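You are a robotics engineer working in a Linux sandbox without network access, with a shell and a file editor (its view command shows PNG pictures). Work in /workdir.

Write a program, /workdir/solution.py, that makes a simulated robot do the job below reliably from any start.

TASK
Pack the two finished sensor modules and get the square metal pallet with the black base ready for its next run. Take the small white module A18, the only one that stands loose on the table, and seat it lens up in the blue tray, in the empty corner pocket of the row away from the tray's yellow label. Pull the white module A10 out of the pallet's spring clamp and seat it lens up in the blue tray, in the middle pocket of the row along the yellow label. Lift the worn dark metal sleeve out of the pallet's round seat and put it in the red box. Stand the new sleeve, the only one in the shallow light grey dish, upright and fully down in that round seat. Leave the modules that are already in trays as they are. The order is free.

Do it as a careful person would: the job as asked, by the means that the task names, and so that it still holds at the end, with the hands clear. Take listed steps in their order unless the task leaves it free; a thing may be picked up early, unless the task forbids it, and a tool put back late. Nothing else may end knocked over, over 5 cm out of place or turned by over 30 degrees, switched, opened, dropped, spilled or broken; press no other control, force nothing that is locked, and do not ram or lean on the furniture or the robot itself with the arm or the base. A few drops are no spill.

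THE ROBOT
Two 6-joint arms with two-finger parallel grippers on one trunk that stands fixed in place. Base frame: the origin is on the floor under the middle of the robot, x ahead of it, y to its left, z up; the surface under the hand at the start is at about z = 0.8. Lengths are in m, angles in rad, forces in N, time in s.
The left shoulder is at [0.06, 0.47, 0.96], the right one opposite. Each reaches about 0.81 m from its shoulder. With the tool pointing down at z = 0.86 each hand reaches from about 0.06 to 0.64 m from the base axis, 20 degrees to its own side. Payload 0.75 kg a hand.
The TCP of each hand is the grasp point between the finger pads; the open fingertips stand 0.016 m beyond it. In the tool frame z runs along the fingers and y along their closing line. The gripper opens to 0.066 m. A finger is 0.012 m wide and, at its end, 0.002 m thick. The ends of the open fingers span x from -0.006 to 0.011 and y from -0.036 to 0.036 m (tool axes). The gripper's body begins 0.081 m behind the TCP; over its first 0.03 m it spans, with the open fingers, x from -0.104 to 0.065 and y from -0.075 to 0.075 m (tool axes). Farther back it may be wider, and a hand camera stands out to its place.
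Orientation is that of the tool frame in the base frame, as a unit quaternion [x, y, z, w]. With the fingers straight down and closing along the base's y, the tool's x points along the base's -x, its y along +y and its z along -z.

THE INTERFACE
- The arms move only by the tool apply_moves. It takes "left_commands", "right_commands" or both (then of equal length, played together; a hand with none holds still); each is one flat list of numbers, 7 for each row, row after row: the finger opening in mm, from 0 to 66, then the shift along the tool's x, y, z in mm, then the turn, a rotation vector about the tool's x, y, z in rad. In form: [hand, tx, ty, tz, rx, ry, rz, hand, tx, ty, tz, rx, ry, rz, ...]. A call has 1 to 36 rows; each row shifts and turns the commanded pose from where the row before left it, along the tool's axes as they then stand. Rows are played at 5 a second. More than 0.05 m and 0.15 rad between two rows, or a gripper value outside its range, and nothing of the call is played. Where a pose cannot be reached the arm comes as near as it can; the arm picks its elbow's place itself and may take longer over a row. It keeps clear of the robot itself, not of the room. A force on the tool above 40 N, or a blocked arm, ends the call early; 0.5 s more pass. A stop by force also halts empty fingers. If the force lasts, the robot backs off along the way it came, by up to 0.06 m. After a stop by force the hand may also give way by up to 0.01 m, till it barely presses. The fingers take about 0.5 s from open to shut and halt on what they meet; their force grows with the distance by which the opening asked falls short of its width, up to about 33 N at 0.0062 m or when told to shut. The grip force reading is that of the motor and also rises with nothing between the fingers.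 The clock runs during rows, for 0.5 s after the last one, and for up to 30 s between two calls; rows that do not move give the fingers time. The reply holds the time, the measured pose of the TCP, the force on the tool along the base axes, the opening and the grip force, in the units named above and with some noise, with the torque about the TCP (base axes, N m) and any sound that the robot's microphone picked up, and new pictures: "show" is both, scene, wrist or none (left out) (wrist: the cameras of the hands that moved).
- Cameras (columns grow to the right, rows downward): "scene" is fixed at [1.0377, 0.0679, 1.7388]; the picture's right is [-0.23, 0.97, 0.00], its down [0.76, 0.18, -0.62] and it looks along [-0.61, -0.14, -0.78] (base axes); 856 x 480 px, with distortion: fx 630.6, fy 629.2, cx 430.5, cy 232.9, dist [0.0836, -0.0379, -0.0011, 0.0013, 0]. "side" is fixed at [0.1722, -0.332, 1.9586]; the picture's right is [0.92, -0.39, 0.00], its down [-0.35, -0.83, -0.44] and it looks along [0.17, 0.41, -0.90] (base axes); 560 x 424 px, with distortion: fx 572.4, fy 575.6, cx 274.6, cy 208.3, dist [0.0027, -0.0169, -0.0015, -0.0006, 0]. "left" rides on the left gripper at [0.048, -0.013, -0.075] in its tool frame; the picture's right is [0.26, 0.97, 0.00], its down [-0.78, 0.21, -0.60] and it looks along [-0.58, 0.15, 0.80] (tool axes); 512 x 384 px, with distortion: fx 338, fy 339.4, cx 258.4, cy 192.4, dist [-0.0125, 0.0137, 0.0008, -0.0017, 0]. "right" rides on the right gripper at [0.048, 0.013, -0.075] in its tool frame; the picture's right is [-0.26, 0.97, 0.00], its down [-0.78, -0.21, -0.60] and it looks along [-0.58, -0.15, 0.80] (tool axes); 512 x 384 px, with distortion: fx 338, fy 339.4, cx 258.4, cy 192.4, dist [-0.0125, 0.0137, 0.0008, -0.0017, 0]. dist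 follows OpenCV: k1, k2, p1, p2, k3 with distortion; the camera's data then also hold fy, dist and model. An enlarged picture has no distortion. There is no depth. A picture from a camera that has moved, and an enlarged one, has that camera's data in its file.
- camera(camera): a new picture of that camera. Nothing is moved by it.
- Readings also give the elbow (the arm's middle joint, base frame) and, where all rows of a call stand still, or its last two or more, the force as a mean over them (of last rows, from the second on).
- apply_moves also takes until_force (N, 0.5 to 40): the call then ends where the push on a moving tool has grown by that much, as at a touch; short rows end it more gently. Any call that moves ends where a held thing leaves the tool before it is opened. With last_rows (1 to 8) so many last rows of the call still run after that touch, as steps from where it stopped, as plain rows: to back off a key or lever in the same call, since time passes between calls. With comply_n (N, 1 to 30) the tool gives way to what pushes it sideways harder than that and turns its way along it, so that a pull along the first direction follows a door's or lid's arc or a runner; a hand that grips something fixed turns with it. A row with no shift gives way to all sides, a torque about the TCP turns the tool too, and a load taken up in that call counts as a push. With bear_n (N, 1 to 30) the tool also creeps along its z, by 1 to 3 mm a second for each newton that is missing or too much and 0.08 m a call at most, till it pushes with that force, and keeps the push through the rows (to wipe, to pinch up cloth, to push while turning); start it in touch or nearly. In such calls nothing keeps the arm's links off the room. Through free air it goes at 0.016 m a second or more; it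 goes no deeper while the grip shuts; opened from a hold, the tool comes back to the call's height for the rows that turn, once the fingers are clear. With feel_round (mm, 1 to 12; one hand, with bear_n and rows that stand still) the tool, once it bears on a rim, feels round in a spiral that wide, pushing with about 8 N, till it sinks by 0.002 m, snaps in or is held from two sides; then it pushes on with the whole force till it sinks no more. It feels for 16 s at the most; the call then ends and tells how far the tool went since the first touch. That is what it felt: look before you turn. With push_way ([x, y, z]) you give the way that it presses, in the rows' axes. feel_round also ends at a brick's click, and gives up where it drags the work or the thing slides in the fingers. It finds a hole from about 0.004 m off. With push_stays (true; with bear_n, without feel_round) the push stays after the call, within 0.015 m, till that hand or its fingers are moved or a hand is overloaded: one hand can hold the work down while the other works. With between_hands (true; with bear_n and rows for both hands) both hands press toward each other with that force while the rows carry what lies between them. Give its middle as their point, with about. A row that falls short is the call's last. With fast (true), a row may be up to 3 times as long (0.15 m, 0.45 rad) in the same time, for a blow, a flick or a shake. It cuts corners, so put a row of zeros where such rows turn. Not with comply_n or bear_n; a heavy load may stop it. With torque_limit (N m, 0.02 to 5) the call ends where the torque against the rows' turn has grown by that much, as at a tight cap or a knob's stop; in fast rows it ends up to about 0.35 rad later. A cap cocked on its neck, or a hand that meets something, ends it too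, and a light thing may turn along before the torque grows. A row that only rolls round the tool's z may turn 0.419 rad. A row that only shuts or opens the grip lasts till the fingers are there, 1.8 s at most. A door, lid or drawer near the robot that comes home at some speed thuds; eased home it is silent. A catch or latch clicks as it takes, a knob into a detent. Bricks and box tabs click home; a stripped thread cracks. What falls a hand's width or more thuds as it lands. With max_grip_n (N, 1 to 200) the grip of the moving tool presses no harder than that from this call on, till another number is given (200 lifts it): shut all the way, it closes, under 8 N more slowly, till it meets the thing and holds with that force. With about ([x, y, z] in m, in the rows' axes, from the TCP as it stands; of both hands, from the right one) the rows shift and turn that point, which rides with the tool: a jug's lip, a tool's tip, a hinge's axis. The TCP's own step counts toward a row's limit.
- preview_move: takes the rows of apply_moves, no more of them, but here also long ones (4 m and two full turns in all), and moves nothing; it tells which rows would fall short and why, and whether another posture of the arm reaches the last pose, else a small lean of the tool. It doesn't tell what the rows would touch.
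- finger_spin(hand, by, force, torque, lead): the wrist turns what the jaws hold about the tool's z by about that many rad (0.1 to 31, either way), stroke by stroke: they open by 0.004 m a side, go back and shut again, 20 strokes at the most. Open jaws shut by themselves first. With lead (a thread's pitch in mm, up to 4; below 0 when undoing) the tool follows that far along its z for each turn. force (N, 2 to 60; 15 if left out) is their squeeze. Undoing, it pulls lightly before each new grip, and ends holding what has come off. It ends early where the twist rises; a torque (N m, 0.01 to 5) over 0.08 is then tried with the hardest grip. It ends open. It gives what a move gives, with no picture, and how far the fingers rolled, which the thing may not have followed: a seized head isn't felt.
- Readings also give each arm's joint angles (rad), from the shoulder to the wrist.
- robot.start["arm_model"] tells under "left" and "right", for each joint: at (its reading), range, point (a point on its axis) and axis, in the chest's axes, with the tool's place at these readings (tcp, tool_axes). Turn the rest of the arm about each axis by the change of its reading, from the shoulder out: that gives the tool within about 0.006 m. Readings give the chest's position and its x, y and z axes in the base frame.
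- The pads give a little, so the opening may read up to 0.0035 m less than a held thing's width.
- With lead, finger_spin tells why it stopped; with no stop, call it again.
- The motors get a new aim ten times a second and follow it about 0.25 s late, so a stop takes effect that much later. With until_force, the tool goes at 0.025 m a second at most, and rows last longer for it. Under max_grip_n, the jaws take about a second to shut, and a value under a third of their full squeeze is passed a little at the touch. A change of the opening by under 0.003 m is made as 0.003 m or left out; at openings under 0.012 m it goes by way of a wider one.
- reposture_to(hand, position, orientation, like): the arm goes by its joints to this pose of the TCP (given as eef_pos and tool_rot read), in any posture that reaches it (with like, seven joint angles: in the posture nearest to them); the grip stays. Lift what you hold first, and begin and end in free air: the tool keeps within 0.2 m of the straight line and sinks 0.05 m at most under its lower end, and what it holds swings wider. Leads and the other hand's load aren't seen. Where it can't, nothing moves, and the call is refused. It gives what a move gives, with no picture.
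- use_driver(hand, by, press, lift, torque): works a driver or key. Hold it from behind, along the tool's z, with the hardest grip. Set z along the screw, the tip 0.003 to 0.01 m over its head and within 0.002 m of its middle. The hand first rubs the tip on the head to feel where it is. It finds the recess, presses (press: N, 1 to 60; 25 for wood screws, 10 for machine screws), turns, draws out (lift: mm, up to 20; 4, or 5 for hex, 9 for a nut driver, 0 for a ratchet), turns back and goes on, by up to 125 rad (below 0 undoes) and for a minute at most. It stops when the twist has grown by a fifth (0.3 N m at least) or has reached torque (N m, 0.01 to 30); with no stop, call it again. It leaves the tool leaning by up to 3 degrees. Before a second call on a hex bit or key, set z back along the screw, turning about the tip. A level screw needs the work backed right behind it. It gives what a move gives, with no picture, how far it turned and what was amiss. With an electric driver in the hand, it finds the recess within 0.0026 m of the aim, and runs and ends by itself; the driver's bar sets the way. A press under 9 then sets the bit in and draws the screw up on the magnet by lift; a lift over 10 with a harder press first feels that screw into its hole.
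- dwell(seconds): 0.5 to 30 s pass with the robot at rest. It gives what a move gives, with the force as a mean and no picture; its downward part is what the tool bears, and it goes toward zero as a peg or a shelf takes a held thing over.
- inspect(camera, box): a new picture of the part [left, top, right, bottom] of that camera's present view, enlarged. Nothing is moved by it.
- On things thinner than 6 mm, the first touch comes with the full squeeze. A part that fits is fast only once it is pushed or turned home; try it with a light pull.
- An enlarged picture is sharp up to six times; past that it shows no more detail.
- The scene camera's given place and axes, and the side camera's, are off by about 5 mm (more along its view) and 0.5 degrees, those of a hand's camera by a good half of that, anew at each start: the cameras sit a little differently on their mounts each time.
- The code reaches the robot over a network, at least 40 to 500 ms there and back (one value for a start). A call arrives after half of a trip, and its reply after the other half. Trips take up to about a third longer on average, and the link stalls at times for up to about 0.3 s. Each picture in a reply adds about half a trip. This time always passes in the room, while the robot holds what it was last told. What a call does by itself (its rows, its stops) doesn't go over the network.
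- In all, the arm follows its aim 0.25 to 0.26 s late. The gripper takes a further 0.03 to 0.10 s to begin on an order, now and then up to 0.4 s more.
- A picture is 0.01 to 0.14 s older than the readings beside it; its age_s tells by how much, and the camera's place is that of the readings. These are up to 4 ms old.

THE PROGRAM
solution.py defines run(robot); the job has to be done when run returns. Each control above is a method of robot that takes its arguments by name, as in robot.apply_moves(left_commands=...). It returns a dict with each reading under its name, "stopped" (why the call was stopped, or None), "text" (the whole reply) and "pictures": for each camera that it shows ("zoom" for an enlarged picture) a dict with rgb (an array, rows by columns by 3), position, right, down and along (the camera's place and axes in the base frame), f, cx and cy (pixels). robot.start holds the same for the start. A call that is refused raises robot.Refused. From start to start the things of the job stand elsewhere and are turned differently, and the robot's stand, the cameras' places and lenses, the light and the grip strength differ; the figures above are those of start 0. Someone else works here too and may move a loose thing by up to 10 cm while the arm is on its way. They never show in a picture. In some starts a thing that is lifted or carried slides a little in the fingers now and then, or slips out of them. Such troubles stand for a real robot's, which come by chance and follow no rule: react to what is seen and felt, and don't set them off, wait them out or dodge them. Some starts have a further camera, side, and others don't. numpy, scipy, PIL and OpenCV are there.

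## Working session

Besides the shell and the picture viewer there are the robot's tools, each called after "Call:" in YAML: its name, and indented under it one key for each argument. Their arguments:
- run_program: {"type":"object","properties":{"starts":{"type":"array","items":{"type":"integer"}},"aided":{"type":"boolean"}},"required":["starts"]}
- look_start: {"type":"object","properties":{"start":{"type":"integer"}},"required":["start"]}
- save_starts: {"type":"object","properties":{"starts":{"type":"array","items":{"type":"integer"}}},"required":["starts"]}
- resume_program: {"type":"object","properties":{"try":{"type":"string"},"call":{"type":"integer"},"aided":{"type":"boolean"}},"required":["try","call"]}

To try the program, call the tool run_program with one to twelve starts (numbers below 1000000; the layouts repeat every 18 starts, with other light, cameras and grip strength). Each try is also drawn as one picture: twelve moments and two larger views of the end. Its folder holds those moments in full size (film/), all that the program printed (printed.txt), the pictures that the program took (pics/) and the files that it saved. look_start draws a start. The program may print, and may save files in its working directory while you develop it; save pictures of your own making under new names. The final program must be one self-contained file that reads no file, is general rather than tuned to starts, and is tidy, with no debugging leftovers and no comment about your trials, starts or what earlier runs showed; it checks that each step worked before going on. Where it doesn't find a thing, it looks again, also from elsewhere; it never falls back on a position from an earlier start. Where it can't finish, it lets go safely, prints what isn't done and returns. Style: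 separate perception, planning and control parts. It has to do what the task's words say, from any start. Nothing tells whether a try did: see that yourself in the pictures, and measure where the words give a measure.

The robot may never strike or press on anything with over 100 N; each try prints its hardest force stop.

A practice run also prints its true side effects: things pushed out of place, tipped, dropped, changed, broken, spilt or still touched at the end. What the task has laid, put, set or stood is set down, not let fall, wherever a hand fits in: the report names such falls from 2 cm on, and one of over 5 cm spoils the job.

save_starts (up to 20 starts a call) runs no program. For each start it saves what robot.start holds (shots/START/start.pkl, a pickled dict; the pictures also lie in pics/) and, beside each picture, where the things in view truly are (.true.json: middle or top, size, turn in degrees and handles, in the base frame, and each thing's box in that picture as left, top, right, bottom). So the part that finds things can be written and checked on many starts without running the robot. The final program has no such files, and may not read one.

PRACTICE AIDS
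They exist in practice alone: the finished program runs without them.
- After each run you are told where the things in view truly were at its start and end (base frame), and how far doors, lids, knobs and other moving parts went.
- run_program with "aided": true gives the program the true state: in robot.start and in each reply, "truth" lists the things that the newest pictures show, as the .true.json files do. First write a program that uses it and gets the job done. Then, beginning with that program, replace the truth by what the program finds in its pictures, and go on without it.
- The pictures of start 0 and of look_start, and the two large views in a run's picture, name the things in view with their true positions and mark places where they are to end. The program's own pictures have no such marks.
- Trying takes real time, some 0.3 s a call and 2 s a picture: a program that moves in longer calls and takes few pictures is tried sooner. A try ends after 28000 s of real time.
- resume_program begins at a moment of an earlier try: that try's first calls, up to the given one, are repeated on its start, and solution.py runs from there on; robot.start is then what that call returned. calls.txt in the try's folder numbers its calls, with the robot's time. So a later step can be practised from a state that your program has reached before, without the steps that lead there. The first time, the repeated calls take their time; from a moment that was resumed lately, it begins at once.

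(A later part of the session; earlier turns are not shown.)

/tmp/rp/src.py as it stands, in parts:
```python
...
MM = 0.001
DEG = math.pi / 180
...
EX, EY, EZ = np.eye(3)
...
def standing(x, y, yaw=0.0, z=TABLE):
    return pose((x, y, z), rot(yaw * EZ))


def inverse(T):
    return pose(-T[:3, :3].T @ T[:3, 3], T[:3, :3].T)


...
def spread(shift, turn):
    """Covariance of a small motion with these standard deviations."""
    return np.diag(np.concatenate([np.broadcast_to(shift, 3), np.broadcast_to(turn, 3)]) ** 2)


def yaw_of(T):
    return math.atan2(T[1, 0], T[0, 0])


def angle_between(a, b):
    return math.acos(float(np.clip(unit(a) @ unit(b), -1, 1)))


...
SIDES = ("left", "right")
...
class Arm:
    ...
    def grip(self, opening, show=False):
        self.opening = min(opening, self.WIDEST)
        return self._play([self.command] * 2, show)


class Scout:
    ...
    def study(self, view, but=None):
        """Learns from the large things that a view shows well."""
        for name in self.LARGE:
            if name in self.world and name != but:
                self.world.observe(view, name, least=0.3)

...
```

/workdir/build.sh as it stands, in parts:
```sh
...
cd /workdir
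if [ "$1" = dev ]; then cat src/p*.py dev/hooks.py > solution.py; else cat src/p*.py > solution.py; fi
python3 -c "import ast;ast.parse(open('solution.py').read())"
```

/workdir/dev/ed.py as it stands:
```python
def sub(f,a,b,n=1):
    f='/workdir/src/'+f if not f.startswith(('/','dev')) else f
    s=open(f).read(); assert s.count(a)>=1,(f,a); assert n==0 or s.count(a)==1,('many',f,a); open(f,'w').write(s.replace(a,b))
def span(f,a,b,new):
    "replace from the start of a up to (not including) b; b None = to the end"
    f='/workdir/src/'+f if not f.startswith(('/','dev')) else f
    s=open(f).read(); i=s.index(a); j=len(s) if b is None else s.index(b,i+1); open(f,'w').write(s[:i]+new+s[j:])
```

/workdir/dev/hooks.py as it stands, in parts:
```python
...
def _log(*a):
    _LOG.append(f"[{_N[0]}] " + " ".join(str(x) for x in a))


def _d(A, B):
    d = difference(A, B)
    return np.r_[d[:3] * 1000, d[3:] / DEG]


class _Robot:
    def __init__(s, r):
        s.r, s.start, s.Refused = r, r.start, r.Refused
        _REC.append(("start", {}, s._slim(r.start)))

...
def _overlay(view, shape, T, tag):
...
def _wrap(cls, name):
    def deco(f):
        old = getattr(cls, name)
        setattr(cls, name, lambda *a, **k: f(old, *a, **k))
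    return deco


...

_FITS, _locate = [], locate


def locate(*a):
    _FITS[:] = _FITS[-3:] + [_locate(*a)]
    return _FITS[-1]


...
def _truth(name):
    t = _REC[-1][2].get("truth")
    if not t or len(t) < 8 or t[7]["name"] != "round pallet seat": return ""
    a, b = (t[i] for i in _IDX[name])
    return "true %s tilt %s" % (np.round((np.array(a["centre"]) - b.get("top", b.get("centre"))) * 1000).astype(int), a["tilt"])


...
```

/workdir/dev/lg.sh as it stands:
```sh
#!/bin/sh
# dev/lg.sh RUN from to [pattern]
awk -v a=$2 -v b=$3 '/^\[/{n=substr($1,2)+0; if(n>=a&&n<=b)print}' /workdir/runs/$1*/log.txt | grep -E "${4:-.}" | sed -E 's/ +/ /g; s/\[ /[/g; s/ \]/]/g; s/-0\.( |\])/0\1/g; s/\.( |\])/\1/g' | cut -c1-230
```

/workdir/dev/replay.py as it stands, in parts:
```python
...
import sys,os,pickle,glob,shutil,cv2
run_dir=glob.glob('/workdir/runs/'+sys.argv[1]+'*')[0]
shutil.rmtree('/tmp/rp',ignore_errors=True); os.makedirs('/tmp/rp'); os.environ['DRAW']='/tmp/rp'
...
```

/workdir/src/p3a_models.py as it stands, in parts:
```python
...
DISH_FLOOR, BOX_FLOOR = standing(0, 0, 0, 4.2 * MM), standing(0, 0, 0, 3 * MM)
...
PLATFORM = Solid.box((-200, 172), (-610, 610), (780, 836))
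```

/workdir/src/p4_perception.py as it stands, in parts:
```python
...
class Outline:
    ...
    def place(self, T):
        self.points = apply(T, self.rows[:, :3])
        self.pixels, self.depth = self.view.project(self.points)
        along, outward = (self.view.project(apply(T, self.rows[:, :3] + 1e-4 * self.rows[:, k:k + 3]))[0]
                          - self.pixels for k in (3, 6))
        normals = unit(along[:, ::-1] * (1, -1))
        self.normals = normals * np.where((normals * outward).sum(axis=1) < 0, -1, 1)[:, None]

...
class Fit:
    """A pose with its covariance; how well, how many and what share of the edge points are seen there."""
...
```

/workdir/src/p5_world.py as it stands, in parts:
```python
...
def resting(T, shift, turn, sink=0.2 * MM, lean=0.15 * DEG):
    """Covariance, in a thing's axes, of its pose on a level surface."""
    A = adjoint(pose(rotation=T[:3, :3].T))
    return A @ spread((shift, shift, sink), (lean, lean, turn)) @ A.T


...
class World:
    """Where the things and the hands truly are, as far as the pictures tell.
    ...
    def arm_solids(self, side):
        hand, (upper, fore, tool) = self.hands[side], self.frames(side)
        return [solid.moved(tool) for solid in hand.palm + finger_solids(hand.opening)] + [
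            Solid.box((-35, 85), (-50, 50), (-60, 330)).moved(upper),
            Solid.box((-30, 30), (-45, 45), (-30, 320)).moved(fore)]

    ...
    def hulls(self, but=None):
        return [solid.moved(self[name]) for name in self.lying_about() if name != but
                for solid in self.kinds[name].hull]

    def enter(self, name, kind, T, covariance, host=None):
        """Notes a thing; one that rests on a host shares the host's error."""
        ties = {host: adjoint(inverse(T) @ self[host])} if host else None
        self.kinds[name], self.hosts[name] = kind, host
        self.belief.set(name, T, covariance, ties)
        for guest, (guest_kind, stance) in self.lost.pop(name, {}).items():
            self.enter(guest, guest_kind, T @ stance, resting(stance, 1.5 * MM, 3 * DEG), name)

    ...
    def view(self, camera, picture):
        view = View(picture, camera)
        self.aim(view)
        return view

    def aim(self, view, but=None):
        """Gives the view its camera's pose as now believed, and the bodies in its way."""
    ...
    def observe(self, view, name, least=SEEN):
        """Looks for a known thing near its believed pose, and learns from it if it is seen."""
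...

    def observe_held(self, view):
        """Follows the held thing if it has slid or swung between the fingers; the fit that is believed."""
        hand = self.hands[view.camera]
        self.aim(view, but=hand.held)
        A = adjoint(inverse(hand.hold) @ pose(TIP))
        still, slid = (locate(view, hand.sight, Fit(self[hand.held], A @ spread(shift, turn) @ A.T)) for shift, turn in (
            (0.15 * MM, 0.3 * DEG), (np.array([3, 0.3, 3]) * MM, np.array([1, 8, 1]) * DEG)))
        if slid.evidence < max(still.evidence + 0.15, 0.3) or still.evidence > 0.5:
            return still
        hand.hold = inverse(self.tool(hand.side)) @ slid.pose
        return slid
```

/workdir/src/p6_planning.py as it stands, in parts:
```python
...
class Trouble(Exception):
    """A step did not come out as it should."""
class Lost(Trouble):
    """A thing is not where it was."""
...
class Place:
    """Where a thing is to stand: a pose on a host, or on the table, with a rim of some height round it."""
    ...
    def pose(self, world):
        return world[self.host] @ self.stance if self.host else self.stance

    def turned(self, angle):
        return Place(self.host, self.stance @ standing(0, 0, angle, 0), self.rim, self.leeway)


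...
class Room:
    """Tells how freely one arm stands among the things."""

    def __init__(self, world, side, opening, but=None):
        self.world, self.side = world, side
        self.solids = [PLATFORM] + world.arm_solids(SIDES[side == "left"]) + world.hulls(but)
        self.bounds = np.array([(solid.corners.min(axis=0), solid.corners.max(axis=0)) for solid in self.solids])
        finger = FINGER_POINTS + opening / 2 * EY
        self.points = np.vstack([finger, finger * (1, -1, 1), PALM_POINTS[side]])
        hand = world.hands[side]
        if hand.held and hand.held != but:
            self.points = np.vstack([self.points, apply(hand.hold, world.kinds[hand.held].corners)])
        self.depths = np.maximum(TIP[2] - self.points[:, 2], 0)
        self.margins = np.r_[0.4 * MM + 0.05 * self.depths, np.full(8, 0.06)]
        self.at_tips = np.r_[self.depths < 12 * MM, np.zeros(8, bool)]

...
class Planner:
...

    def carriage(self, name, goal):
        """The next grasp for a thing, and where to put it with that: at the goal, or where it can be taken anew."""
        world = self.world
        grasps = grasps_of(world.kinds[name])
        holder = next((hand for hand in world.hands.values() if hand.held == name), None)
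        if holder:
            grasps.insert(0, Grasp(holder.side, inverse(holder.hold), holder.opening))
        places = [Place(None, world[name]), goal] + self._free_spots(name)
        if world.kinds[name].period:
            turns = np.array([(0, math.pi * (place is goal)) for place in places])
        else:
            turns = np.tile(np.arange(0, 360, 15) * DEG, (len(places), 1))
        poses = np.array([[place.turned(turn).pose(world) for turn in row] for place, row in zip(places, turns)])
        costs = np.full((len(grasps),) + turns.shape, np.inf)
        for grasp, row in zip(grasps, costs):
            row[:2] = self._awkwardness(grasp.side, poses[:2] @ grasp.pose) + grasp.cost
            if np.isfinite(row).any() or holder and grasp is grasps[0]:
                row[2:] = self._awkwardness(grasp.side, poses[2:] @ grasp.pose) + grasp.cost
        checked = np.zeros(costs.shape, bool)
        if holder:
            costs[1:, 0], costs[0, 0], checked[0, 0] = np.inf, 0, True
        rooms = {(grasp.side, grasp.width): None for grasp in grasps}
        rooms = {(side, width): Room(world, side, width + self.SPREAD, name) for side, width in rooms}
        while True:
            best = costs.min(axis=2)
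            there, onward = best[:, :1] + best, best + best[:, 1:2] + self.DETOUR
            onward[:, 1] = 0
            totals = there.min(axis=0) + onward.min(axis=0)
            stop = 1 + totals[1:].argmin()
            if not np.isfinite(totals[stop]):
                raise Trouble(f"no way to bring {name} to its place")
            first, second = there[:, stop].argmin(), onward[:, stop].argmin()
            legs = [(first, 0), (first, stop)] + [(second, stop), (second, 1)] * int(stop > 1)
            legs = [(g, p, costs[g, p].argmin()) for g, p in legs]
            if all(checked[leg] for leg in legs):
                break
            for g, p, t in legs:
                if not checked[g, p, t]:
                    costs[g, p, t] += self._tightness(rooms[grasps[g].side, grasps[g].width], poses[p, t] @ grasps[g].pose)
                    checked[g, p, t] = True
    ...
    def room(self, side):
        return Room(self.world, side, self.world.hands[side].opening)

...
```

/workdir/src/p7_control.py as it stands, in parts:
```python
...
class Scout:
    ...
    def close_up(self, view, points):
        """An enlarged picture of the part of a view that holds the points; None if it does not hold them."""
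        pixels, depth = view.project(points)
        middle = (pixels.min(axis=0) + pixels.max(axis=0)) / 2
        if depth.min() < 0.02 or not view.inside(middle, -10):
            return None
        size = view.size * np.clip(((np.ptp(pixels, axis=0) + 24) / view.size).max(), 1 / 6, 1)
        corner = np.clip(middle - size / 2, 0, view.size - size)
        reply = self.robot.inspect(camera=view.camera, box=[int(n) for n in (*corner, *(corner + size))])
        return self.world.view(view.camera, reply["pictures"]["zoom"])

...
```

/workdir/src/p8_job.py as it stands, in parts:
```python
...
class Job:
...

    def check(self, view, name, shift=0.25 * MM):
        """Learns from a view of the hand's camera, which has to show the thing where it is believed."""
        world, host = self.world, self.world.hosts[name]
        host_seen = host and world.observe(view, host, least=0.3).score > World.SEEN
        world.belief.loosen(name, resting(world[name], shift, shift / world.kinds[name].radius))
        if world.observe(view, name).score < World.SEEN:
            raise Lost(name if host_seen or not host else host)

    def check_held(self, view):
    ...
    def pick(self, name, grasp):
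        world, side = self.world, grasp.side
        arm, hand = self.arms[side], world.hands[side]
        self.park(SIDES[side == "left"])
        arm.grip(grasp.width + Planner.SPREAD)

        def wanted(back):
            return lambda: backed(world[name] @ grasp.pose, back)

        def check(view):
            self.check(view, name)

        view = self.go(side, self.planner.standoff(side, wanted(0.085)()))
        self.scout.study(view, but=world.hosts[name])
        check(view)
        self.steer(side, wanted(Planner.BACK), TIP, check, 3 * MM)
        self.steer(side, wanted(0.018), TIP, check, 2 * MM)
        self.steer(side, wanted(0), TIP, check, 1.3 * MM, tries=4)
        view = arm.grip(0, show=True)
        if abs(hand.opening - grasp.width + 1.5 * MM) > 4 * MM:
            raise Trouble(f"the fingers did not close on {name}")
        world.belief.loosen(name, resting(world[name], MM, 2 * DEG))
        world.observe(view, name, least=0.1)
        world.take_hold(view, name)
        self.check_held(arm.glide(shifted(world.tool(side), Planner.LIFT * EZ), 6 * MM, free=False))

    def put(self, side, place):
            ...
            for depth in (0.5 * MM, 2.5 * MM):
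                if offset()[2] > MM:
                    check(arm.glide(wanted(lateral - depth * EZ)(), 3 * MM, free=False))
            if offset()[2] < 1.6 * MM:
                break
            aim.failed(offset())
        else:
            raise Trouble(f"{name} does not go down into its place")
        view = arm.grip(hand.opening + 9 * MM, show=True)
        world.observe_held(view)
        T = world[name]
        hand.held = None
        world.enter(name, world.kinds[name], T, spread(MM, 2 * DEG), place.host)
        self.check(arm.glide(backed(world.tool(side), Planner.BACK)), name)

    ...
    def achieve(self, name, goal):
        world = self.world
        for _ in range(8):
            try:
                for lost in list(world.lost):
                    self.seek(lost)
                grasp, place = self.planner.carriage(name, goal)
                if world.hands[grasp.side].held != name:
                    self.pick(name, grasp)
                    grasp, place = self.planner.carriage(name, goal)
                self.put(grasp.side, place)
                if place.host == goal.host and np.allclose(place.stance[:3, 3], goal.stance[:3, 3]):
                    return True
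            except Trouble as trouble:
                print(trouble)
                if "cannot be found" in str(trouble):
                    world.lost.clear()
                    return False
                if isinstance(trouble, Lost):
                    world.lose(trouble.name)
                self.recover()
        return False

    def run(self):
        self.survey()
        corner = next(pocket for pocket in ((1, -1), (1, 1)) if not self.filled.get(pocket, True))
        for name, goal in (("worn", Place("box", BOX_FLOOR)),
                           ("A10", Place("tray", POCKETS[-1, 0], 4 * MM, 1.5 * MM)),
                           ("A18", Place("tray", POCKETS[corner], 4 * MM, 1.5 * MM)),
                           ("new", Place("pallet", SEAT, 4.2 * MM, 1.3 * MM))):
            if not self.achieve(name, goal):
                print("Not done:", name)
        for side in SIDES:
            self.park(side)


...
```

```bash
cd /workdir; python3 - <<'E'
import sys; sys.path.insert(0,'dev')
from ed import *
f='p6_planning.py'
sub(f,'''    def __init__(self, world, side, opening, but=None):
        self.world, self.side = world, side
        self.solids = [PLATFORM] + world.arm_solids(SIDES[side == "left"]) + world.hulls(but)
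''','''    def __init__(self, world, side, opening, solids, but=None, caution=1.0):
        self.world, self.side, self.solids = world, side, [PLATFORM] + solids
''')
sub(f,"self.margins = np.r_[0.4 * MM + 0.05 * self.depths, np.full(8, 0.06)]","self.margins = np.r_[0.4 * MM + caution * 0.05 * self.depths, np.full(8, 0.06)]")
sub(f,'''    def carriage(self, name, goal):
        """The next grasp for a thing, and where to put it with that: at the goal, or where it can be taken anew."""
        world = self.world
''','''    def carriage(self, name, goal):
        """The next grasp for a thing, and where to put it with that: at the goal, or where it can be taken anew."""
        plan = self._carriage(name, goal, 1.0) or self._carriage(name, goal, 0.3)
        if plan is None:
            raise Trouble(f"no way to bring {name} to its place")
        return plan

    def _carriage(self, name, goal, caution):
        world = self.world
''')
sub(f,'''                raise Trouble(f"no way to bring {name} to its place")
            first''','''                return None
            first''')
sub(f,"Room(world, side, width + self.SPREAD, name) for","Room(world, side, width + self.SPREAD, world.hulls(name), name, caution) for")
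sub(f,"        return Room(self.world, side, self.world.hands[side].opening)","        world = self.world\n        return Room(world, side, world.hands[side].opening, world.hulls() + world.arm_solids(SIDES[side == \"left\"]))")
sub(f,'''    def turned(self, angle):
        return Place(''','''    def holds(self, world, name):
        """Whether a thing stands here, upright and fully down."""
        T = inverse(self.pose(world)) @ world[name]
        return (np.linalg.norm(T[:2, 3]) < self.leeway + 1.5 * MM and abs(T[2, 3]) < 2 * MM
                and angle_between(T[:3, 2], EZ) < 4 * DEG)

    def turned(self, angle):
        return Place(''')
sub('p5_world.py','''    def observe_held(self, view):''','''    def let_go(self, view, host, level):
        """Notes how a thing has settled as the fingers opened: upright on a level, or otherwise."""
        hand = self.hands[view.camera]
        name, T = hand.held, self[hand.held]
        self.aim(view, but=name)
        upright = standing(*T[:2, 3], yaw_of(T), level)
        settled = locate(view, hand.sight, Fit(upright, resting(upright, MM, 2 * DEG, 0.6 * MM, 0.7 * DEG)))
        askew = locate(view, hand.sight, Fit(T, spread(2.5 * MM, 7 * DEG)))
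        hand.held = None
        if settled.evidence > askew.evidence - 0.15:
            T = standing(*settled.pose[:2, 3], yaw_of(settled.pose), level)
            self.enter(name, self.kinds[name], T, resting(T, 0.7 * MM, DEG), host)
        else:
            self.enter(name, self.kinds[name], askew.pose, spread(MM, 3 * DEG), host)

    def observe_held(self, view):''')
f='p8_job.py'
sub(f,'''        view = arm.grip(hand.opening + 9 * MM, show=True)
        world.observe_held(view)
        T = world[name]
        hand.held = None
        world.enter(name, world.kinds[name], T, spread(MM, 2 * DEG), place.host)
''','''        world.let_go(arm.grip(hand.opening + 9 * MM, show=True), place.host, place.pose(world)[2, 3])
''')
sub(f,'''                if place.host == goal.host and np.allclose(place.stance[:3, 3], goal.stance[:3, 3]):
''','''                if goal.holds(world, name):
''')
sub(f,'Place("box", BOX_FLOOR)','Place("box", BOX_FLOOR, leeway=12 * MM)')
sub(f,'''        if world.observe(view, name).score < World.SEEN:
            raise Lost(name if host_seen or not host else host)
''','''        fit = world.observe(view, name)
        if fit.score < World.SEEN and fit.share >= share:
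            raise Lost(name if host_seen or not host else host)
''')
sub(f,'def check(self, view, name, shift=0.25 * MM):','def check(self, view, name, share=0.0):')
sub(f,'resting(world[name], shift, shift / world.kinds[name].radius))','resting(world[name], 0.25 * MM, 0.25 * MM / world.kinds[name].radius))')
sub(f,'''        self.scout.study(view, but=world.hosts[name])
        check(view)
''','''        self.scout.study(view, but=world.hosts[name])
        self.check(view, name, share=0.5)
''')
f='dev/hooks.py'
sub(f,'''_FITS, _locate = [], locate
''','''@_wrap(World, "let_go")
def _(old, w, view, *a):
    name = w.hands[view.camera].held
    T = w[name]
    old(w, view, *a)
    _log("  LETGO", name, "settled %.2f askew %.2f" % tuple(f.evidence for f in _FITS[-2:]), _d(T, _FITS[-2].pose), _d(T, _FITS[-1].pose), _truth(name))
    _overlay(view, w.hands[view.camera].sight, w[name], "letgo")


_FITS, _locate = [], locate
''')
E
cat > dev/sm.sh <<'E'
#!/bin/sh
# dev/sm.sh RUN [pattern]: summary of all starts of a run
for d in /workdir/runs/$1_start*; do echo "== ${d##*/} $(tail -1 $d/log.txt)"; grep -E "${2:-TRUTH|SLID|PRINT|TEXT|Error|Trouble}" $d/log.txt | sed -E 's/ +/ /g; s/\[ /[/g; s/ \]/]/g; s/-0\.( |\])/0\1/g; s/\.( |\])/\1/g' | cut -c1-${3:-130} | uniq -f1 | head -${4:-14}; done
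E
chmod +x dev/sm.sh; sed -i 's#/workdir/runs/$1\*/log.txt#/workdir/runs/$1/log.txt#' dev/lg.sh; sed -i "s#run_dir=glob.glob('/workdir/runs/'+sys.argv\[1\]+'\*')\[0\]#run_dir='/workdir/runs/'+sys.argv[1]#" dev/replay.py; ./build.sh dev
```

```text
(no output)
```

Call:
run_program:
  starts: [0,7,1,2,4,5,6,8]
  aided: true

```text
start 0: the program ran to its end; ended at 308 s after 94 calls; force stops 0; side effects: none; picture: runs/012_start0/film.png
truly, at the start (base frame, m): sensor module middle [0.564, -0.031, 0.814], turned 37.0 degrees; blue module tray back right pocket top [0.448, -0.124, 0.805], turned -90.0 degrees; sensor module middle [0.381, 0.126, 0.872], turned -90.0 degrees; blue module tray front middle pocket top [0.394, -0.07, 0.805], turned -90.0 degrees; worn lens sleeve middle [0.432, 0.142, 0.858], turned -90.0 degrees; red reject box middle [0.408, 0.353, 0.817], turned -44.0 degrees; lens sleeve middle [0.606, 0.185, 0.815], turned -90.0 degrees; round pallet seat top [0.432, 0.142, 0.847], turned -90.0 degrees; return button middle [0.544, -0.652, 0.855], slid to -0.0 (shut 0.0, open 0.003); feed button middle [0.544, -0.705, 0.855], slid to -0.0 (shut 0.0, open 0.003); emergency stop button middle [0.56, -0.772, 0.881], slid to 0.0 (shut 0.0, open 0.007); nest jaw middle [0.391, 0.095, 0.852], slid to 0.0004 (shut 0.0, open 0.006); test button middle [0.542, -0.555, 0.843], slid to -0.0 (shut 0.0, open 0.003); nest switch middle [0.595, -0.65, 0.861], turned to 0.0 degrees (shut 0.0, open 90.0); workpiece pallet middle [0.411, 0.13, 0.835], turned -90.0 degrees; store button middle [0.542, -0.522, 0.843], slid to -0.0 (shut 0.0, open 0.003)
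truly, at the end (base frame, m): sensor module middle [0.448, -0.123, 0.819], turned 89.0 degrees; blue module tray back right pocket top [0.448, -0.123, 0.805], turned -90.0 degrees; sensor module middle [0.394, -0.069, 0.819], turned -90.0 degrees; blue module tray front middle pocket top [0.394, -0.069, 0.805], turned -90.0 degrees; worn lens sleeve middle [0.404, 0.352, 0.815], turned -71.0 degrees; red reject box middle [0.408, 0.353, 0.817], turned -44.0 degrees; lens sleeve middle [0.432, 0.142, 0.858], turned -75.0 degrees; round pallet seat top [0.432, 0.142, 0.847], turned -90.0 degrees; workpiece pallet middle [0.411, 0.13, 0.835], turned -90.0 degrees; nest jaw middle [0.391, 0.095, 0.852], slid to -0.0 (shut 0.0, open 0.006); trim dial middle [0.55, -0.468, 0.849], turned to 0.0 degrees (shut -90.0, open 90.0); pressure knob middle [0.585, 0.37, 0.866], turned to 0.0 degrees (shut -90.0, open 45.0); store button middle [0.542, -0.522, 0.843], slid to -0.0 (shut 0.0, open 0.003); air valve lever middle [0.585, 0.471, 0.865], turned to 0.0 degrees (shut 0.0, open 90.0); test button middle [0.542, -0.555, 0.843], slid to -0.0 (shut 0.0, open 0.003)
truly, parts that move: return button slides from 0 (shut) to 3 (open) mm: -0 at the start, -0 to -0 on the way, -0 at the end; feed button slides from 0 (shut) to 3 (open) mm: -0 at the start, -0 to -0 on the way, -0 at the end; emergency stop button slides from 0 (shut) to 7 (open) mm: 0 at the start, 0 to 0 on the way, 0 at the end; nest jaw slides from 0 (shut) to 6 (open) mm: 0.4 at the start, -0 to 0.5 on the way, -0 at the end; test button slides from 0 (shut) to 3 (open) mm: -0 at the start, -0 to -0 on the way, -0 at the end; nest switch turns from 0 (shut) to 90 (open) degrees: 0 at the start, 0 to 0 on the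 way, 0 at the end; store button slides from 0 (shut) to 3 (open) mm: -0 at the start, -0 to -0 on the way, -0 at the end; trim dial turns from -90 (shut) to 90 (open) degrees: 0 at the start, 0 to 0 on the way, 0 at the end

start 7: the program ran to its end; ended at 431 s after 133 calls; force stops 0; side effects: none; picture: runs/012_start7/film.png
truly, at the start (base frame, m): sensor module middle [0.602, 0.033, 0.814], turned -109.0 degrees; blue module tray back right pocket top [0.522, -0.124, 0.805], turned -90.0 degrees; sensor module middle [0.455, 0.126, 0.872], turned -90.0 degrees; blue module tray front middle pocket top [0.468, -0.07, 0.805], turned -90.0 degrees; worn lens sleeve middle [0.506, 0.142, 0.858], turned -90.0 degrees; red reject box middle [0.379, 0.405, 0.817], turned 142.0 degrees; lens sleeve middle [0.68, 0.185, 0.815], turned -90.0 degrees; round pallet seat top [0.506, 0.142, 0.847], turned -90.0 degrees; nest jaw middle [0.465, 0.095, 0.852], slid to 0.0004 (shut 0.0, open 0.006); blue module tray middle [0.495, -0.07, 0.807], turned -90.0 degrees; sensor module middle [0.522, -0.016, 0.819], turned -90.0 degrees; workpiece pallet middle [0.485, 0.13, 0.835], turned -90.0 degrees; pressure knob middle [0.635, 0.37, 0.866], turned to 0.0 degrees (shut -90.0, open 45.0); air valve lever middle [0.635, 0.471, 0.865], turned to 0.0 degrees (shut 0.0, open 90.0); sleeve dish middle [0.68, 0.185, 0.808], turned -86.0 degrees
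truly, at the end (base frame, m): sensor module middle [0.6, 0.033, 0.814], turned -118.0 degrees; blue module tray back right pocket top [0.522, -0.124, 0.805], turned -90.0 degrees; sensor module middle [0.469, -0.071, 0.819], turned -90.0 degrees; blue module tray front middle pocket top [0.468, -0.07, 0.805], turned -90.0 degrees; worn lens sleeve middle [0.376, 0.405, 0.815], turned -83.0 degrees; red reject box middle [0.379, 0.405, 0.817], turned 142.0 degrees; lens sleeve middle [0.506, 0.143, 0.858], turned -180.0 degrees; round pallet seat top [0.506, 0.142, 0.847], turned -90.0 degrees; nest jaw middle [0.465, 0.095, 0.852], slid to -0.0 (shut 0.0, open 0.006); workpiece pallet middle [0.485, 0.13, 0.835], turned -90.0 degrees; trim dial middle [0.6, -0.468, 0.849], turned to 0.0 degrees (shut -90.0, open 90.0); pressure knob middle [0.635, 0.37, 0.866], turned to 0.0 degrees (shut -90.0, open 45.0)
truly, parts that move: nest jaw slides from 0 (shut) to 6 (open) mm: 0.4 at the start, -0 to 0.6 on the way, -0 at the end; pressure knob turns from -90 (shut) to 45 (open) degrees: 0 at the start, 0 to 0 on the way, 0 at the end; air valve lever turns from 0 (shut) to 90 (open) degrees: 0 at the start, 0 to 0 on the way, 0 at the end; trim dial turns from -90 (shut) to 90 (open) degrees: 0 at the start, 0 to 0 on the way, 0 at the end; alcohol dispenser dish slides from 0 (shut) to 5 (open) mm: -0 at the start, -0 to -0 on the way, -0 at the end
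the fingers did not close on A18
the right arm cannot reach that far
A18 is not where it was
A18 is not where it was
A18 is not where it was
A18 is not where it was
A18 is not where it was
A18 is not where it was
Not done: A18

start 1: the program ran to its end; ended at 259 s after 87 calls; force stops 0; side effects: none; picture: runs/012_start1/film.png
truly, at the start (base frame, m): sensor module middle [0.602, 0.039, 0.814], turned -76.0 degrees; blue module tray back right pocket top [0.362, -0.124, 0.805], turned -90.0 degrees; sensor module middle [0.295, 0.126, 0.872], turned -90.0 degrees; blue module tray front middle pocket top [0.308, -0.07, 0.805], turned -90.0 degrees; worn lens sleeve middle [0.346, 0.142, 0.858], turned -90.0 degrees; red reject box middle [0.323, 0.372, 0.817], turned -167.0 degrees; lens sleeve middle [0.52, 0.185, 0.815], turned -90.0 degrees; round pallet seat top [0.346, 0.142, 0.847], turned -90.0 degrees; sensor module middle [0.362, -0.016, 0.819], turned -90.0 degrees; blue module tray middle [0.335, -0.07, 0.807], turned -90.0 degrees; nest jaw middle [0.305, 0.095, 0.852], slid to 0.0004 (shut 0.0, open 0.006); workpiece pallet middle [0.325, 0.13, 0.835], turned -90.0 degrees; sensor module middle [0.522, -0.269, 0.819], turned -88.0 degrees; sensor module middle [0.576, -0.267, 0.819], turned -88.0 degrees; sensor module middle [0.523, -0.323, 0.819], turned -88.0 degrees; black module tray middle [0.55, -0.322, 0.807], turned -88.0 degrees
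truly, at the end (base frame, m): sensor module middle [0.361, -0.123, 0.819], turned -90.0 degrees; blue module tray back right pocket top [0.362, -0.123, 0.805], turned -90.0 degrees; sensor module middle [0.309, -0.07, 0.819], turned 90.0 degrees; blue module tray front middle pocket top [0.308, -0.069, 0.805], turned -90.0 degrees; worn lens sleeve middle [0.32, 0.372, 0.815], turned -47.0 degrees; red reject box middle [0.323, 0.372, 0.817], turned -167.0 degrees; lens sleeve middle [0.345, 0.142, 0.858], turned -60.0 degrees; round pallet seat top [0.346, 0.142, 0.847], turned -90.0 degrees; workpiece pallet middle [0.325, 0.13, 0.835], turned -90.0 degrees; nest jaw middle [0.305, 0.095, 0.852], slid to -0.0 (shut 0.0, open 0.006); sensor module middle [0.524, -0.377, 0.819], turned -88.0 degrees; sensor module middle [0.523, -0.323, 0.819], turned -88.0 degrees; trim dial middle [0.55, -0.468, 0.849], turned to 0.0 degrees (shut -90.0, open 90.0); pressure knob middle [0.585, 0.37, 0.866], turned to 0.0 degrees (shut -90.0, open 45.0); sensor module middle [0.522, -0.269, 0.819], turned -88.0 degrees; store button middle [0.542, -0.522, 0.843], slid to -0.0 (shut 0.0, open 0.003)
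truly, parts that move: nest jaw slides from 0 (shut) to 6 (open) mm: 0.4 at the start, -0 to 0.6 on the way, -0 at the end; trim dial turns from -90 (shut) to 90 (open) degrees: 0 at the start, 0 to 0 on the way, 0 at the end; pressure knob turns from -90 (shut) to 45 (open) degrees: 0 at the start, 0 to 0 on the way, 0 at the end; store button slides from 0 (shut) to 3 (open) mm: -0 at the start, -0 to -0 on the way, -0 at the end; air valve lever turns from 0 (shut) to 90 (open) degrees: 0 at the start, 0 to 0 on the way, 0 at the end

start 2: the program ran to its end; ended at 307 s after 103 calls; force stops 0; side effects: none; picture: runs/012_start2/film.png
truly, at the start (base frame, m): sensor module middle [0.517, -0.031, 0.814], turned 176.0 degrees; blue module tray back right pocket top [0.369, -0.124, 0.805], turned -90.0 degrees; sensor module middle [0.302, 0.126, 0.872], turned -90.0 degrees; blue module tray front middle pocket top [0.315, -0.07, 0.805], turned -90.0 degrees; worn lens sleeve middle [0.353, 0.142, 0.858], turned -90.0 degrees; red reject box middle [0.418, 0.42, 0.817], turned 123.0 degrees; lens sleeve middle [0.527, 0.185, 0.815], turned -90.0 degrees; round pallet seat top [0.353, 0.142, 0.847], turned -90.0 degrees; sensor module middle [0.369, -0.016, 0.819], turned -90.0 degrees; nest jaw middle [0.312, 0.095, 0.852], slid to 0.0004 (shut 0.0, open 0.006); blue module tray middle [0.342, -0.07, 0.807], turned -90.0 degrees; workpiece pallet middle [0.332, 0.13, 0.835], turned -90.0 degrees; sensor module middle [0.529, -0.269, 0.819], turned -88.0 degrees; sleeve dish middle [0.527, 0.185, 0.808], turned -86.0 degrees; sensor module middle [0.583, -0.267, 0.819], turned -88.0 degrees; sensor module middle [0.53, -0.323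, 0.819], turned -88.0 degrees
truly, at the end (base frame, m): sensor module middle [0.368, -0.124, 0.819], turned 90.0 degrees; blue module tray back right pocket top [0.369, -0.124, 0.805], turned -90.0 degrees; sensor module middle [0.315, -0.071, 0.819], turned 90.0 degrees; blue module tray front middle pocket top [0.315, -0.07, 0.805], turned -90.0 degrees; worn lens sleeve middle [0.413, 0.419, 0.815], turned -87.0 degrees; red reject box middle [0.418, 0.42, 0.817], turned 123.0 degrees; lens sleeve middle [0.352, 0.142, 0.858], turned -74.0 degrees; round pallet seat top [0.353, 0.142, 0.847], turned -90.0 degrees; workpiece pallet middle [0.332, 0.13, 0.835], turned -90.0 degrees; nest jaw middle [0.312, 0.095, 0.852], slid to -0.0 (shut 0.0, open 0.006); trim dial middle [0.55, -0.468, 0.849], turned to 0.0 degrees (shut -90.0, open 90.0); sensor module middle [0.531, -0.377, 0.819], turned -88.0 degrees; pressure knob middle [0.585, 0.37, 0.866], turned to 0.0 degrees (shut -90.0, open 45.0); sensor module middle [0.53, -0.323, 0.819], turned -88.0 degrees; sensor module middle [0.529, -0.269, 0.819], turned -88.0 degrees; store button middle [0.542, -0.522, 0.843], slid to -0.0 (shut 0.0, open 0.003)
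truly, parts that move: nest jaw slides from 0 (shut) to 6 (open) mm: 0.4 at the start, -0 to 0.6 on the way, -0 at the end; trim dial turns from -90 (shut) to 90 (open) degrees: 0 at the start, 0 to 0 on the way, 0 at the end; pressure knob turns from -90 (shut) to 45 (open) degrees: 0 at the start, 0 to 0 on the way, 0 at the end; air valve lever turns from 0 (shut) to 90 (open) degrees: 0 at the start, 0 to 0 on the way, 0 at the end; store button slides from 0 (shut) to 3 (open) mm: -0 at the start, -0 to -0 on the way, -0 at the end; alcohol dispenser dish slides from 0 (shut) to 5 (open) mm: -0 at the start, -0 to -0 on the way, -0 at the end

start 4: the program ran to its end; ended at 347 s after 115 calls; force stops 1, the hardest at 40 N; side effects: none; picture: runs/012_start4/film.png
truly, at the start (base frame, m): sensor module middle [0.45, 0.037, 0.814], turned -74.0 degrees; blue module tray back right pocket top [0.363, -0.124, 0.805], turned -90.0 degrees; sensor module middle [0.296, 0.126, 0.872], turned -90.0 degrees; blue module tray front middle pocket top [0.309, -0.07, 0.805], turned -90.0 degrees; worn lens sleeve middle [0.347, 0.142, 0.858], turned -90.0 degrees; red reject box middle [0.334, 0.365, 0.817], turned -112.0 degrees; lens sleeve middle [0.521, 0.185, 0.815], turned -90.0 degrees; round pallet seat top [0.347, 0.142, 0.847], turned -90.0 degrees; nest jaw middle [0.306, 0.095, 0.852], slid to 0.0004 (shut 0.0, open 0.006); sensor module middle [0.363, -0.016, 0.819], turned -90.0 degrees; blue module tray middle [0.336, -0.07, 0.807], turned -90.0 degrees; workpiece pallet middle [0.326, 0.13, 0.835], turned -90.0 degrees; sleeve dish middle [0.521, 0.185, 0.808], turned -86.0 degrees; sensor module middle [0.523, -0.269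, 0.819], turned -89.0 degrees; pressure knob middle [0.585, 0.37, 0.866], turned to 0.0 degrees (shut -90.0, open 45.0); sensor module middle [0.524, -0.323, 0.819], turned -89.0 degrees
truly, at the end (base frame, m): sensor module middle [0.362, -0.123, 0.819], turned -90.0 degrees; blue module tray back right pocket top [0.363, -0.124, 0.805], turned -90.0 degrees; sensor module middle [0.309, -0.072, 0.819], turned -90.0 degrees; blue module tray front middle pocket top [0.309, -0.07, 0.805], turned -90.0 degrees; worn lens sleeve middle [0.333, 0.363, 0.815], turned 10.0 degrees; red reject box middle [0.334, 0.365, 0.817], turned -112.0 degrees; lens sleeve middle [0.347, 0.142, 0.858], turned -70.0 degrees; round pallet seat top [0.347, 0.142, 0.847], turned -90.0 degrees; workpiece pallet middle [0.326, 0.13, 0.835], turned -90.0 degrees; nest jaw middle [0.306, 0.095, 0.852], slid to -0.0 (shut 0.0, open 0.006); sensor module middle [0.525, -0.377, 0.819], turned -89.0 degrees; trim dial middle [0.55, -0.468, 0.849], turned to 0.0 degrees (shut -90.0, open 90.0); sensor module middle [0.524, -0.323, 0.819], turned -89.0 degrees; pressure knob middle [0.585, 0.37, 0.866], turned to 0.0 degrees (shut -90.0, open 45.0); sensor module middle [0.523, -0.269, 0.819], turned -89.0 degrees; air valve lever middle [0.585, 0.471, 0.865], turned to 0.0 degrees (shut 0.0, open 90.0)
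truly, parts that move: nest jaw slides from 0 (shut) to 6 (open) mm: 0.4 at the start, -0 to 0.6 on the way, -0 at the end; pressure knob turns from -90 (shut) to 45 (open) degrees: 0 at the start, 0 to 0 on the way, 0 at the end; air valve lever turns from 0 (shut) to 90 (open) degrees: 0 at the start, 0 to 0 on the way, 0 at the end; trim dial turns from -90 (shut) to 90 (open) degrees: 0 at the start, 0 to 0 on the way, 0 at the end; alcohol dispenser dish slides from 0 (shut) to 5 (open) mm: -0 at the start, -0 to -0 on the way, -0 at the end; store button slides from 0 (shut) to 3 (open) mm: -0 at the start, -0 to -0 on the way, -0 at the end
the right arm did not get there (stopped in row 7 (right hand): the force on the tool passed its limit at 40 N (the readings are from after the stop); the commanded pose is now the measured one)
A18 is not where it was

start 5: the program ran to its end; ended at 368 s after 120 calls; force stops 0; side effects: none; picture: runs/012_start5/film.png
truly, at the start (base frame, m): sensor module middle [0.575, 0.077, 0.814], turned 3.0 degrees; blue module tray back right pocket top [0.425, -0.124, 0.805], turned -90.0 degrees; sensor module middle [0.358, 0.126, 0.872], turned -90.0 degrees; blue module tray front middle pocket top [0.371, -0.07, 0.805], turned -90.0 degrees; worn lens sleeve middle [0.409, 0.142, 0.858], turned -90.0 degrees; red reject box middle [0.312, 0.339, 0.817], turned -100.0 degrees; lens sleeve middle [0.583, 0.185, 0.815], turned -90.0 degrees; round pallet seat top [0.409, 0.142, 0.847], turned -90.0 degrees; nest jaw middle [0.368, 0.095, 0.852], slid to 0.0004 (shut 0.0, open 0.006); sensor module middle [0.425, -0.016, 0.819], turned -90.0 degrees; blue module tray middle [0.398, -0.07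, 0.807], turned -90.0 degrees; workpiece pallet middle [0.388, 0.13, 0.835], turned -90.0 degrees; sleeve dish middle [0.583, 0.185, 0.808], turned -86.0 degrees; sensor module middle [0.585, -0.269, 0.819], turned -88.0 degrees; pressure knob middle [0.535, 0.37, 0.866], turned to 0.0 degrees (shut -90.0, open 45.0); sensor module middle [0.639, -0.267, 0.819], turned -88.0 degrees
truly, at the end (base frame, m): sensor module middle [0.424, -0.123, 0.819], turned -90.0 degrees; blue module tray back right pocket top [0.423, -0.124, 0.805], turned -90.0 degrees; sensor module middle [0.37, -0.07, 0.819], turned 90.0 degrees; blue module tray front middle pocket top [0.37, -0.069, 0.805], turned -90.0 degrees; worn lens sleeve middle [0.309, 0.34, 0.815], turned -130.0 degrees; red reject box middle [0.312, 0.339, 0.817], turned -100.0 degrees; lens sleeve middle [0.408, 0.142, 0.858], turned -76.0 degrees; round pallet seat top [0.409, 0.142, 0.847], turned -90.0 degrees; pressure knob middle [0.535, 0.37, 0.866], turned to 0.0 degrees (shut -90.0, open 45.0); trim dial middle [0.5, -0.468, 0.849], turned to 0.0 degrees (shut -90.0, open 90.0); air valve lever middle [0.535, 0.471, 0.865], turned to 0.0 degrees (shut 0.0, open 90.0); store button middle [0.492, -0.522, 0.843], slid to -0.0 (shut 0.0, open 0.003); workpiece pallet middle [0.388, 0.13, 0.835], turned -90.0 degrees; nest jaw middle [0.368, 0.095, 0.852], slid to -0.0 (shut 0.0, open 0.006); alcohol dispenser dish middle [0.515, 0.6, 0.863], slid to -0.0 (shut 0.0, open 0.005); alcohol dispenser middle [0.515, 0.6, 0.827], turned -90.0 degrees
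truly, parts that move: nest jaw slides from 0 (shut) to 6 (open) mm: 0.4 at the start, -0 to 0.6 on the way, -0 at the end; pressure knob turns from -90 (shut) to 45 (open) degrees: 0 at the start, 0 to 0 on the way, 0 at the end; air valve lever turns from 0 (shut) to 90 (open) degrees: 0 at the start, 0 to 0 on the way, 0 at the end; alcohol dispenser dish slides from 0 (shut) to 5 (open) mm: -0 at the start, -0 to -0 on the way, -0 at the end; trim dial turns from -90 (shut) to 90 (open) degrees: 0 at the start, 0 to 0 on the way, 0 at the end; store button slides from 0 (shut) to 3 (open) mm: -0 at the start, -0 to -0 on the way, -0 at the end; pallet stopper slides from 0 (shut) to 12 (open) mm: -0 at the start, -0 to -0 on the way, -0 at the end

start 6: the program ran to its end; ended at 260 s after 90 calls; force stops 0; side effects: none; picture: runs/012_start6/film.png
truly, at the start (base frame, m): sensor module middle [0.493, -0.086, 0.814], turned 79.0 degrees; blue module tray back right pocket top [0.348, -0.074, 0.805], turned -90.0 degrees; sensor module middle [0.281, 0.176, 0.872], turned -90.0 degrees; blue module tray front middle pocket top [0.294, -0.02, 0.805], turned -90.0 degrees; worn lens sleeve middle [0.332, 0.192, 0.858], turned -90.0 degrees; red reject box middle [0.363, 0.466, 0.817], turned 84.0 degrees; lens sleeve middle [0.506, 0.235, 0.815], turned -90.0 degrees; round pallet seat top [0.332, 0.192, 0.847], turned -90.0 degrees; blue module tray middle [0.321, -0.02, 0.807], turned -90.0 degrees; sensor module middle [0.348, 0.034, 0.819], turned -90.0 degrees; nest jaw middle [0.291, 0.145, 0.852], slid to 0.0004 (shut 0.0, open 0.006); workpiece pallet middle [0.311, 0.18, 0.835], turned -90.0 degrees; sleeve dish middle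 [0.506, 0.235, 0.808], turned -86.0 degrees; sensor module middle [0.508, -0.219, 0.819], turned -89.0 degrees; pressure knob middle [0.585, 0.42, 0.866], turned to 0.0 degrees (shut -90.0, open 45.0); sensor module middle [0.562, -0.217, 0.819], turned -89.0 degrees
truly, at the end (base frame, m): sensor module middle [0.348, -0.077, 0.819], turned 90.0 degrees; blue module tray back right pocket top [0.348, -0.077, 0.805], turned -90.0 degrees; sensor module middle [0.295, -0.022, 0.819], turned -90.0 degrees; blue module tray front middle pocket top [0.294, -0.023, 0.805], turned -90.0 degrees; worn lens sleeve middle [0.361, 0.466, 0.815], turned 24.0 degrees; red reject box middle [0.363, 0.466, 0.817], turned 84.0 degrees; lens sleeve middle [0.332, 0.191, 0.858], turned -74.0 degrees; round pallet seat top [0.332, 0.192, 0.847], turned -90.0 degrees; workpiece pallet middle [0.311, 0.18, 0.835], turned -90.0 degrees; nest jaw middle [0.291, 0.145, 0.852], slid to -0.0 (shut 0.0, open 0.006); sensor module middle [0.51, -0.327, 0.819], turned -89.0 degrees; trim dial middle [0.55, -0.418, 0.849], turned to 0.0 degrees (shut -90.0, open 90.0); store button middle [0.542, -0.472, 0.843], slid to -0.0 (shut 0.0, open 0.003); sensor module middle [0.509, -0.273, 0.819], turned -89.0 degrees; pressure knob middle [0.585, 0.42, 0.866], turned to 0.0 degrees (shut -90.0, open 45.0); test button middle [0.542, -0.505, 0.843], slid to -0.0 (shut 0.0, open 0.003)
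truly, parts that move: nest jaw slides from 0 (shut) to 6 (open) mm: 0.4 at the start, -0 to 0.6 on the way, -0 at the end; pressure knob turns from -90 (shut) to 45 (open) degrees: 0 at the start, 0 to 0 on the way, 0 at the end; test button slides from 0 (shut) to 3 (open) mm: -0 at the start, -0 to -0 on the way, -0 at the end; trim dial turns from -90 (shut) to 90 (open) degrees: 0 at the start, 0 to 0 on the way, 0 at the end; store button slides from 0 (shut) to 3 (open) mm: -0 at the start, -0 to -0 on the way, -0 at the end; air valve lever turns from 0 (shut) to 90 (open) degrees: 0 at the start, 0 to 0 on the way, 0 at the end

start 8: the program ran to its end; ended at 821 s after 275 calls; force stops 0; side effects: module is still touched; picture: runs/012_start8/film.png
truly, at the start (base frame, m): sensor module middle [0.576, -0.017, 0.814], turned -140.0 degrees; blue module tray back right pocket top [0.347, -0.124, 0.805], turned -90.0 degrees; sensor module middle [0.28, 0.126, 0.872], turned -90.0 degrees; blue module tray front middle pocket top [0.293, -0.07, 0.805], turned -90.0 degrees; worn lens sleeve middle [0.331, 0.142, 0.858], turned -90.0 degrees; red reject box middle [0.414, 0.36, 0.817], turned 171.0 degrees; lens sleeve middle [0.505, 0.185, 0.815], turned -90.0 degrees; round pallet seat top [0.331, 0.142, 0.847], turned -90.0 degrees; return button middle [0.544, -0.652, 0.855], slid to -0.0 (shut 0.0, open 0.003); feed button middle [0.544, -0.705, 0.855], slid to -0.0 (shut 0.0, open 0.003); emergency stop button middle [0.56, -0.772, 0.881], slid to 0.0 (shut 0.0, open 0.007); test button middle [0.542, -0.555, 0.843], slid to -0.0 (shut 0.0, open 0.003); nest switch middle [0.595, -0.65, 0.861], turned to 0.0 degrees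 (shut 0.0, open 90.0); store button middle [0.542, -0.522, 0.843], slid to -0.0 (shut 0.0, open 0.003); nest jaw middle [0.29, 0.095, 0.852], slid to 0.0004 (shut 0.0, open 0.006); workpiece pallet middle [0.31, 0.13, 0.835], turned -90.0 degrees
truly, at the end (base frame, m): sensor module middle [0.258, -0.382, 1.079], turned 47.0 degrees; blue module tray back right pocket top [0.349, -0.127, 0.805], turned -90.0 degrees; sensor module middle [0.295, -0.074, 0.819], turned 90.0 degrees; blue module tray front middle pocket top [0.295, -0.073, 0.805], turned -90.0 degrees; worn lens sleeve middle [0.412, 0.358, 0.815], turned -54.0 degrees; red reject box middle [0.414, 0.36, 0.817], turned 171.0 degrees; lens sleeve middle [0.331, 0.142, 0.858], turned -74.0 degrees; round pallet seat top [0.331, 0.142, 0.847], turned -90.0 degrees; workpiece pallet middle [0.31, 0.13, 0.835], turned -90.0 degrees; nest jaw middle [0.29, 0.095, 0.852], slid to -0.0 (shut 0.0, open 0.006); sensor module middle [0.508, -0.323, 0.819], turned -89.0 degrees; trim dial middle [0.55, -0.468, 0.849], turned to 0.0 degrees (shut -90.0, open 90.0); sensor module middle [0.507, -0.269, 0.819], turned -89.0 degrees; pressure knob middle [0.585, 0.37, 0.866], turned to 0.0 degrees (shut -90.0, open 45.0); store button middle [0.542, -0.522, 0.843], slid to -0.0 (shut 0.0, open 0.003); black module tray middle [0.535, -0.322, 0.807], turned -89.0 degrees
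truly, parts that move: return button slides from 0 (shut) to 3 (open) mm: -0 at the start, -0 to -0 on the way, -0 at the end; feed button slides from 0 (shut) to 3 (open) mm: -0 at the start, -0 to -0 on the way, -0 at the end; emergency stop button slides from 0 (shut) to 7 (open) mm: 0 at the start, 0 to 0 on the way, 0 at the end; test button slides from 0 (shut) to 3 (open) mm: -0 at the start, -0 to -0 on the way, -0 at the end; nest switch turns from 0 (shut) to 90 (open) degrees: 0 at the start, 0 to 0 on the way, 0 at the end; store button slides from 0 (shut) to 3 (open) mm: -0 at the start, -0 to -0 on the way, -0 at the end; nest jaw slides from 0 (shut) to 6 (open) mm: 0.4 at the start, -0 to 0.6 on the way, -0 at the end; trim dial turns from -90 (shut) to 90 (open) degrees: 0 at the start, 0 to 0 on the way, 0 at the end
A18 is not where it was
A18 does not go down into its place
A18 does not go down into its place
A18 does not go down into its place
A18 does not go down into its place
A18 does not go down into its place
A18 does not go down into its place
A18 does not go down into its place
Not done: A18
```

```bash
cd /workdir; dev/sm.sh 012 "TRUTH|SLID|PRINT|Error|Trouble" 120 9; dev/sm.sh 012 "LETGO" 150 5 | grep -v "^==" | awk '{print $3,$5,$7,$(NF-4),$(NF-3),$(NF-2),$NF}' | sort | column -c 200
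```

```text
== 012_start0 [94] cpu 51
== 012_start1 [87] cpu 56
== 012_start2 [103] cpu 59
== 012_start4 [115] cpu 64
[25] held worn still 0.33 slid 0.48 [-0.1 0.1 -1.3 0.8 1.1 0] SLID true [-3 -1 2] tilt 1
[26] TRUTH worn was held [331 364 819] [331 364 815] tilt 0 yaw 10.0
[59] TRUTH A18 moved [450 37 814] [523 -21 814] tilt 0 yaw -62.0
[59] PRINT the right arm did not get there (stopped in row 7 (right hand): the force on the tool passed its limit at 40 
[63] PRINT A18 is not where it was
== 012_start5 [120] cpu 66
[30] TRUTH worn was held [308 340 818] [309 340 815] tilt 0 yaw -130.0
== 012_start6 [90] cpu 52
[27] held worn still 0.43 slid 0.63 [-0.5 0.5 -1.2 1.8 2.3 0] SLID true [-1 -1 36] tilt 0
[46] held A10 still 0.40 slid 0.61 [0 0.1 -3.3 0.5 -0.2 0] SLID true [1 0 18] tilt 0
[72] TRUTH A18 was held [348 -73 819] [348 -77 819] tilt 0 yaw 90.0
[72] TRUTH pk18 was held [348 -74 805] [348 -77 805] tilt None yaw -90.0
[72] TRUTH pk10 moved [294 -20 805] [294 -23 805] tilt None yaw -90.0
== 012_start7 [133] cpu 76
[64] PRINT the fingers did not close on A18
[69] PRINT the right arm cannot reach that far
[76] PRINT A18 is not where it was
[108] PRINT Not done: A18
== 012_start8 [275] cpu 102
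[48] PRINT A18 is not where it was
[95] PRINT A18 does not go down into its place
[259] PRINT Not done: A18bash: column: command not found
```

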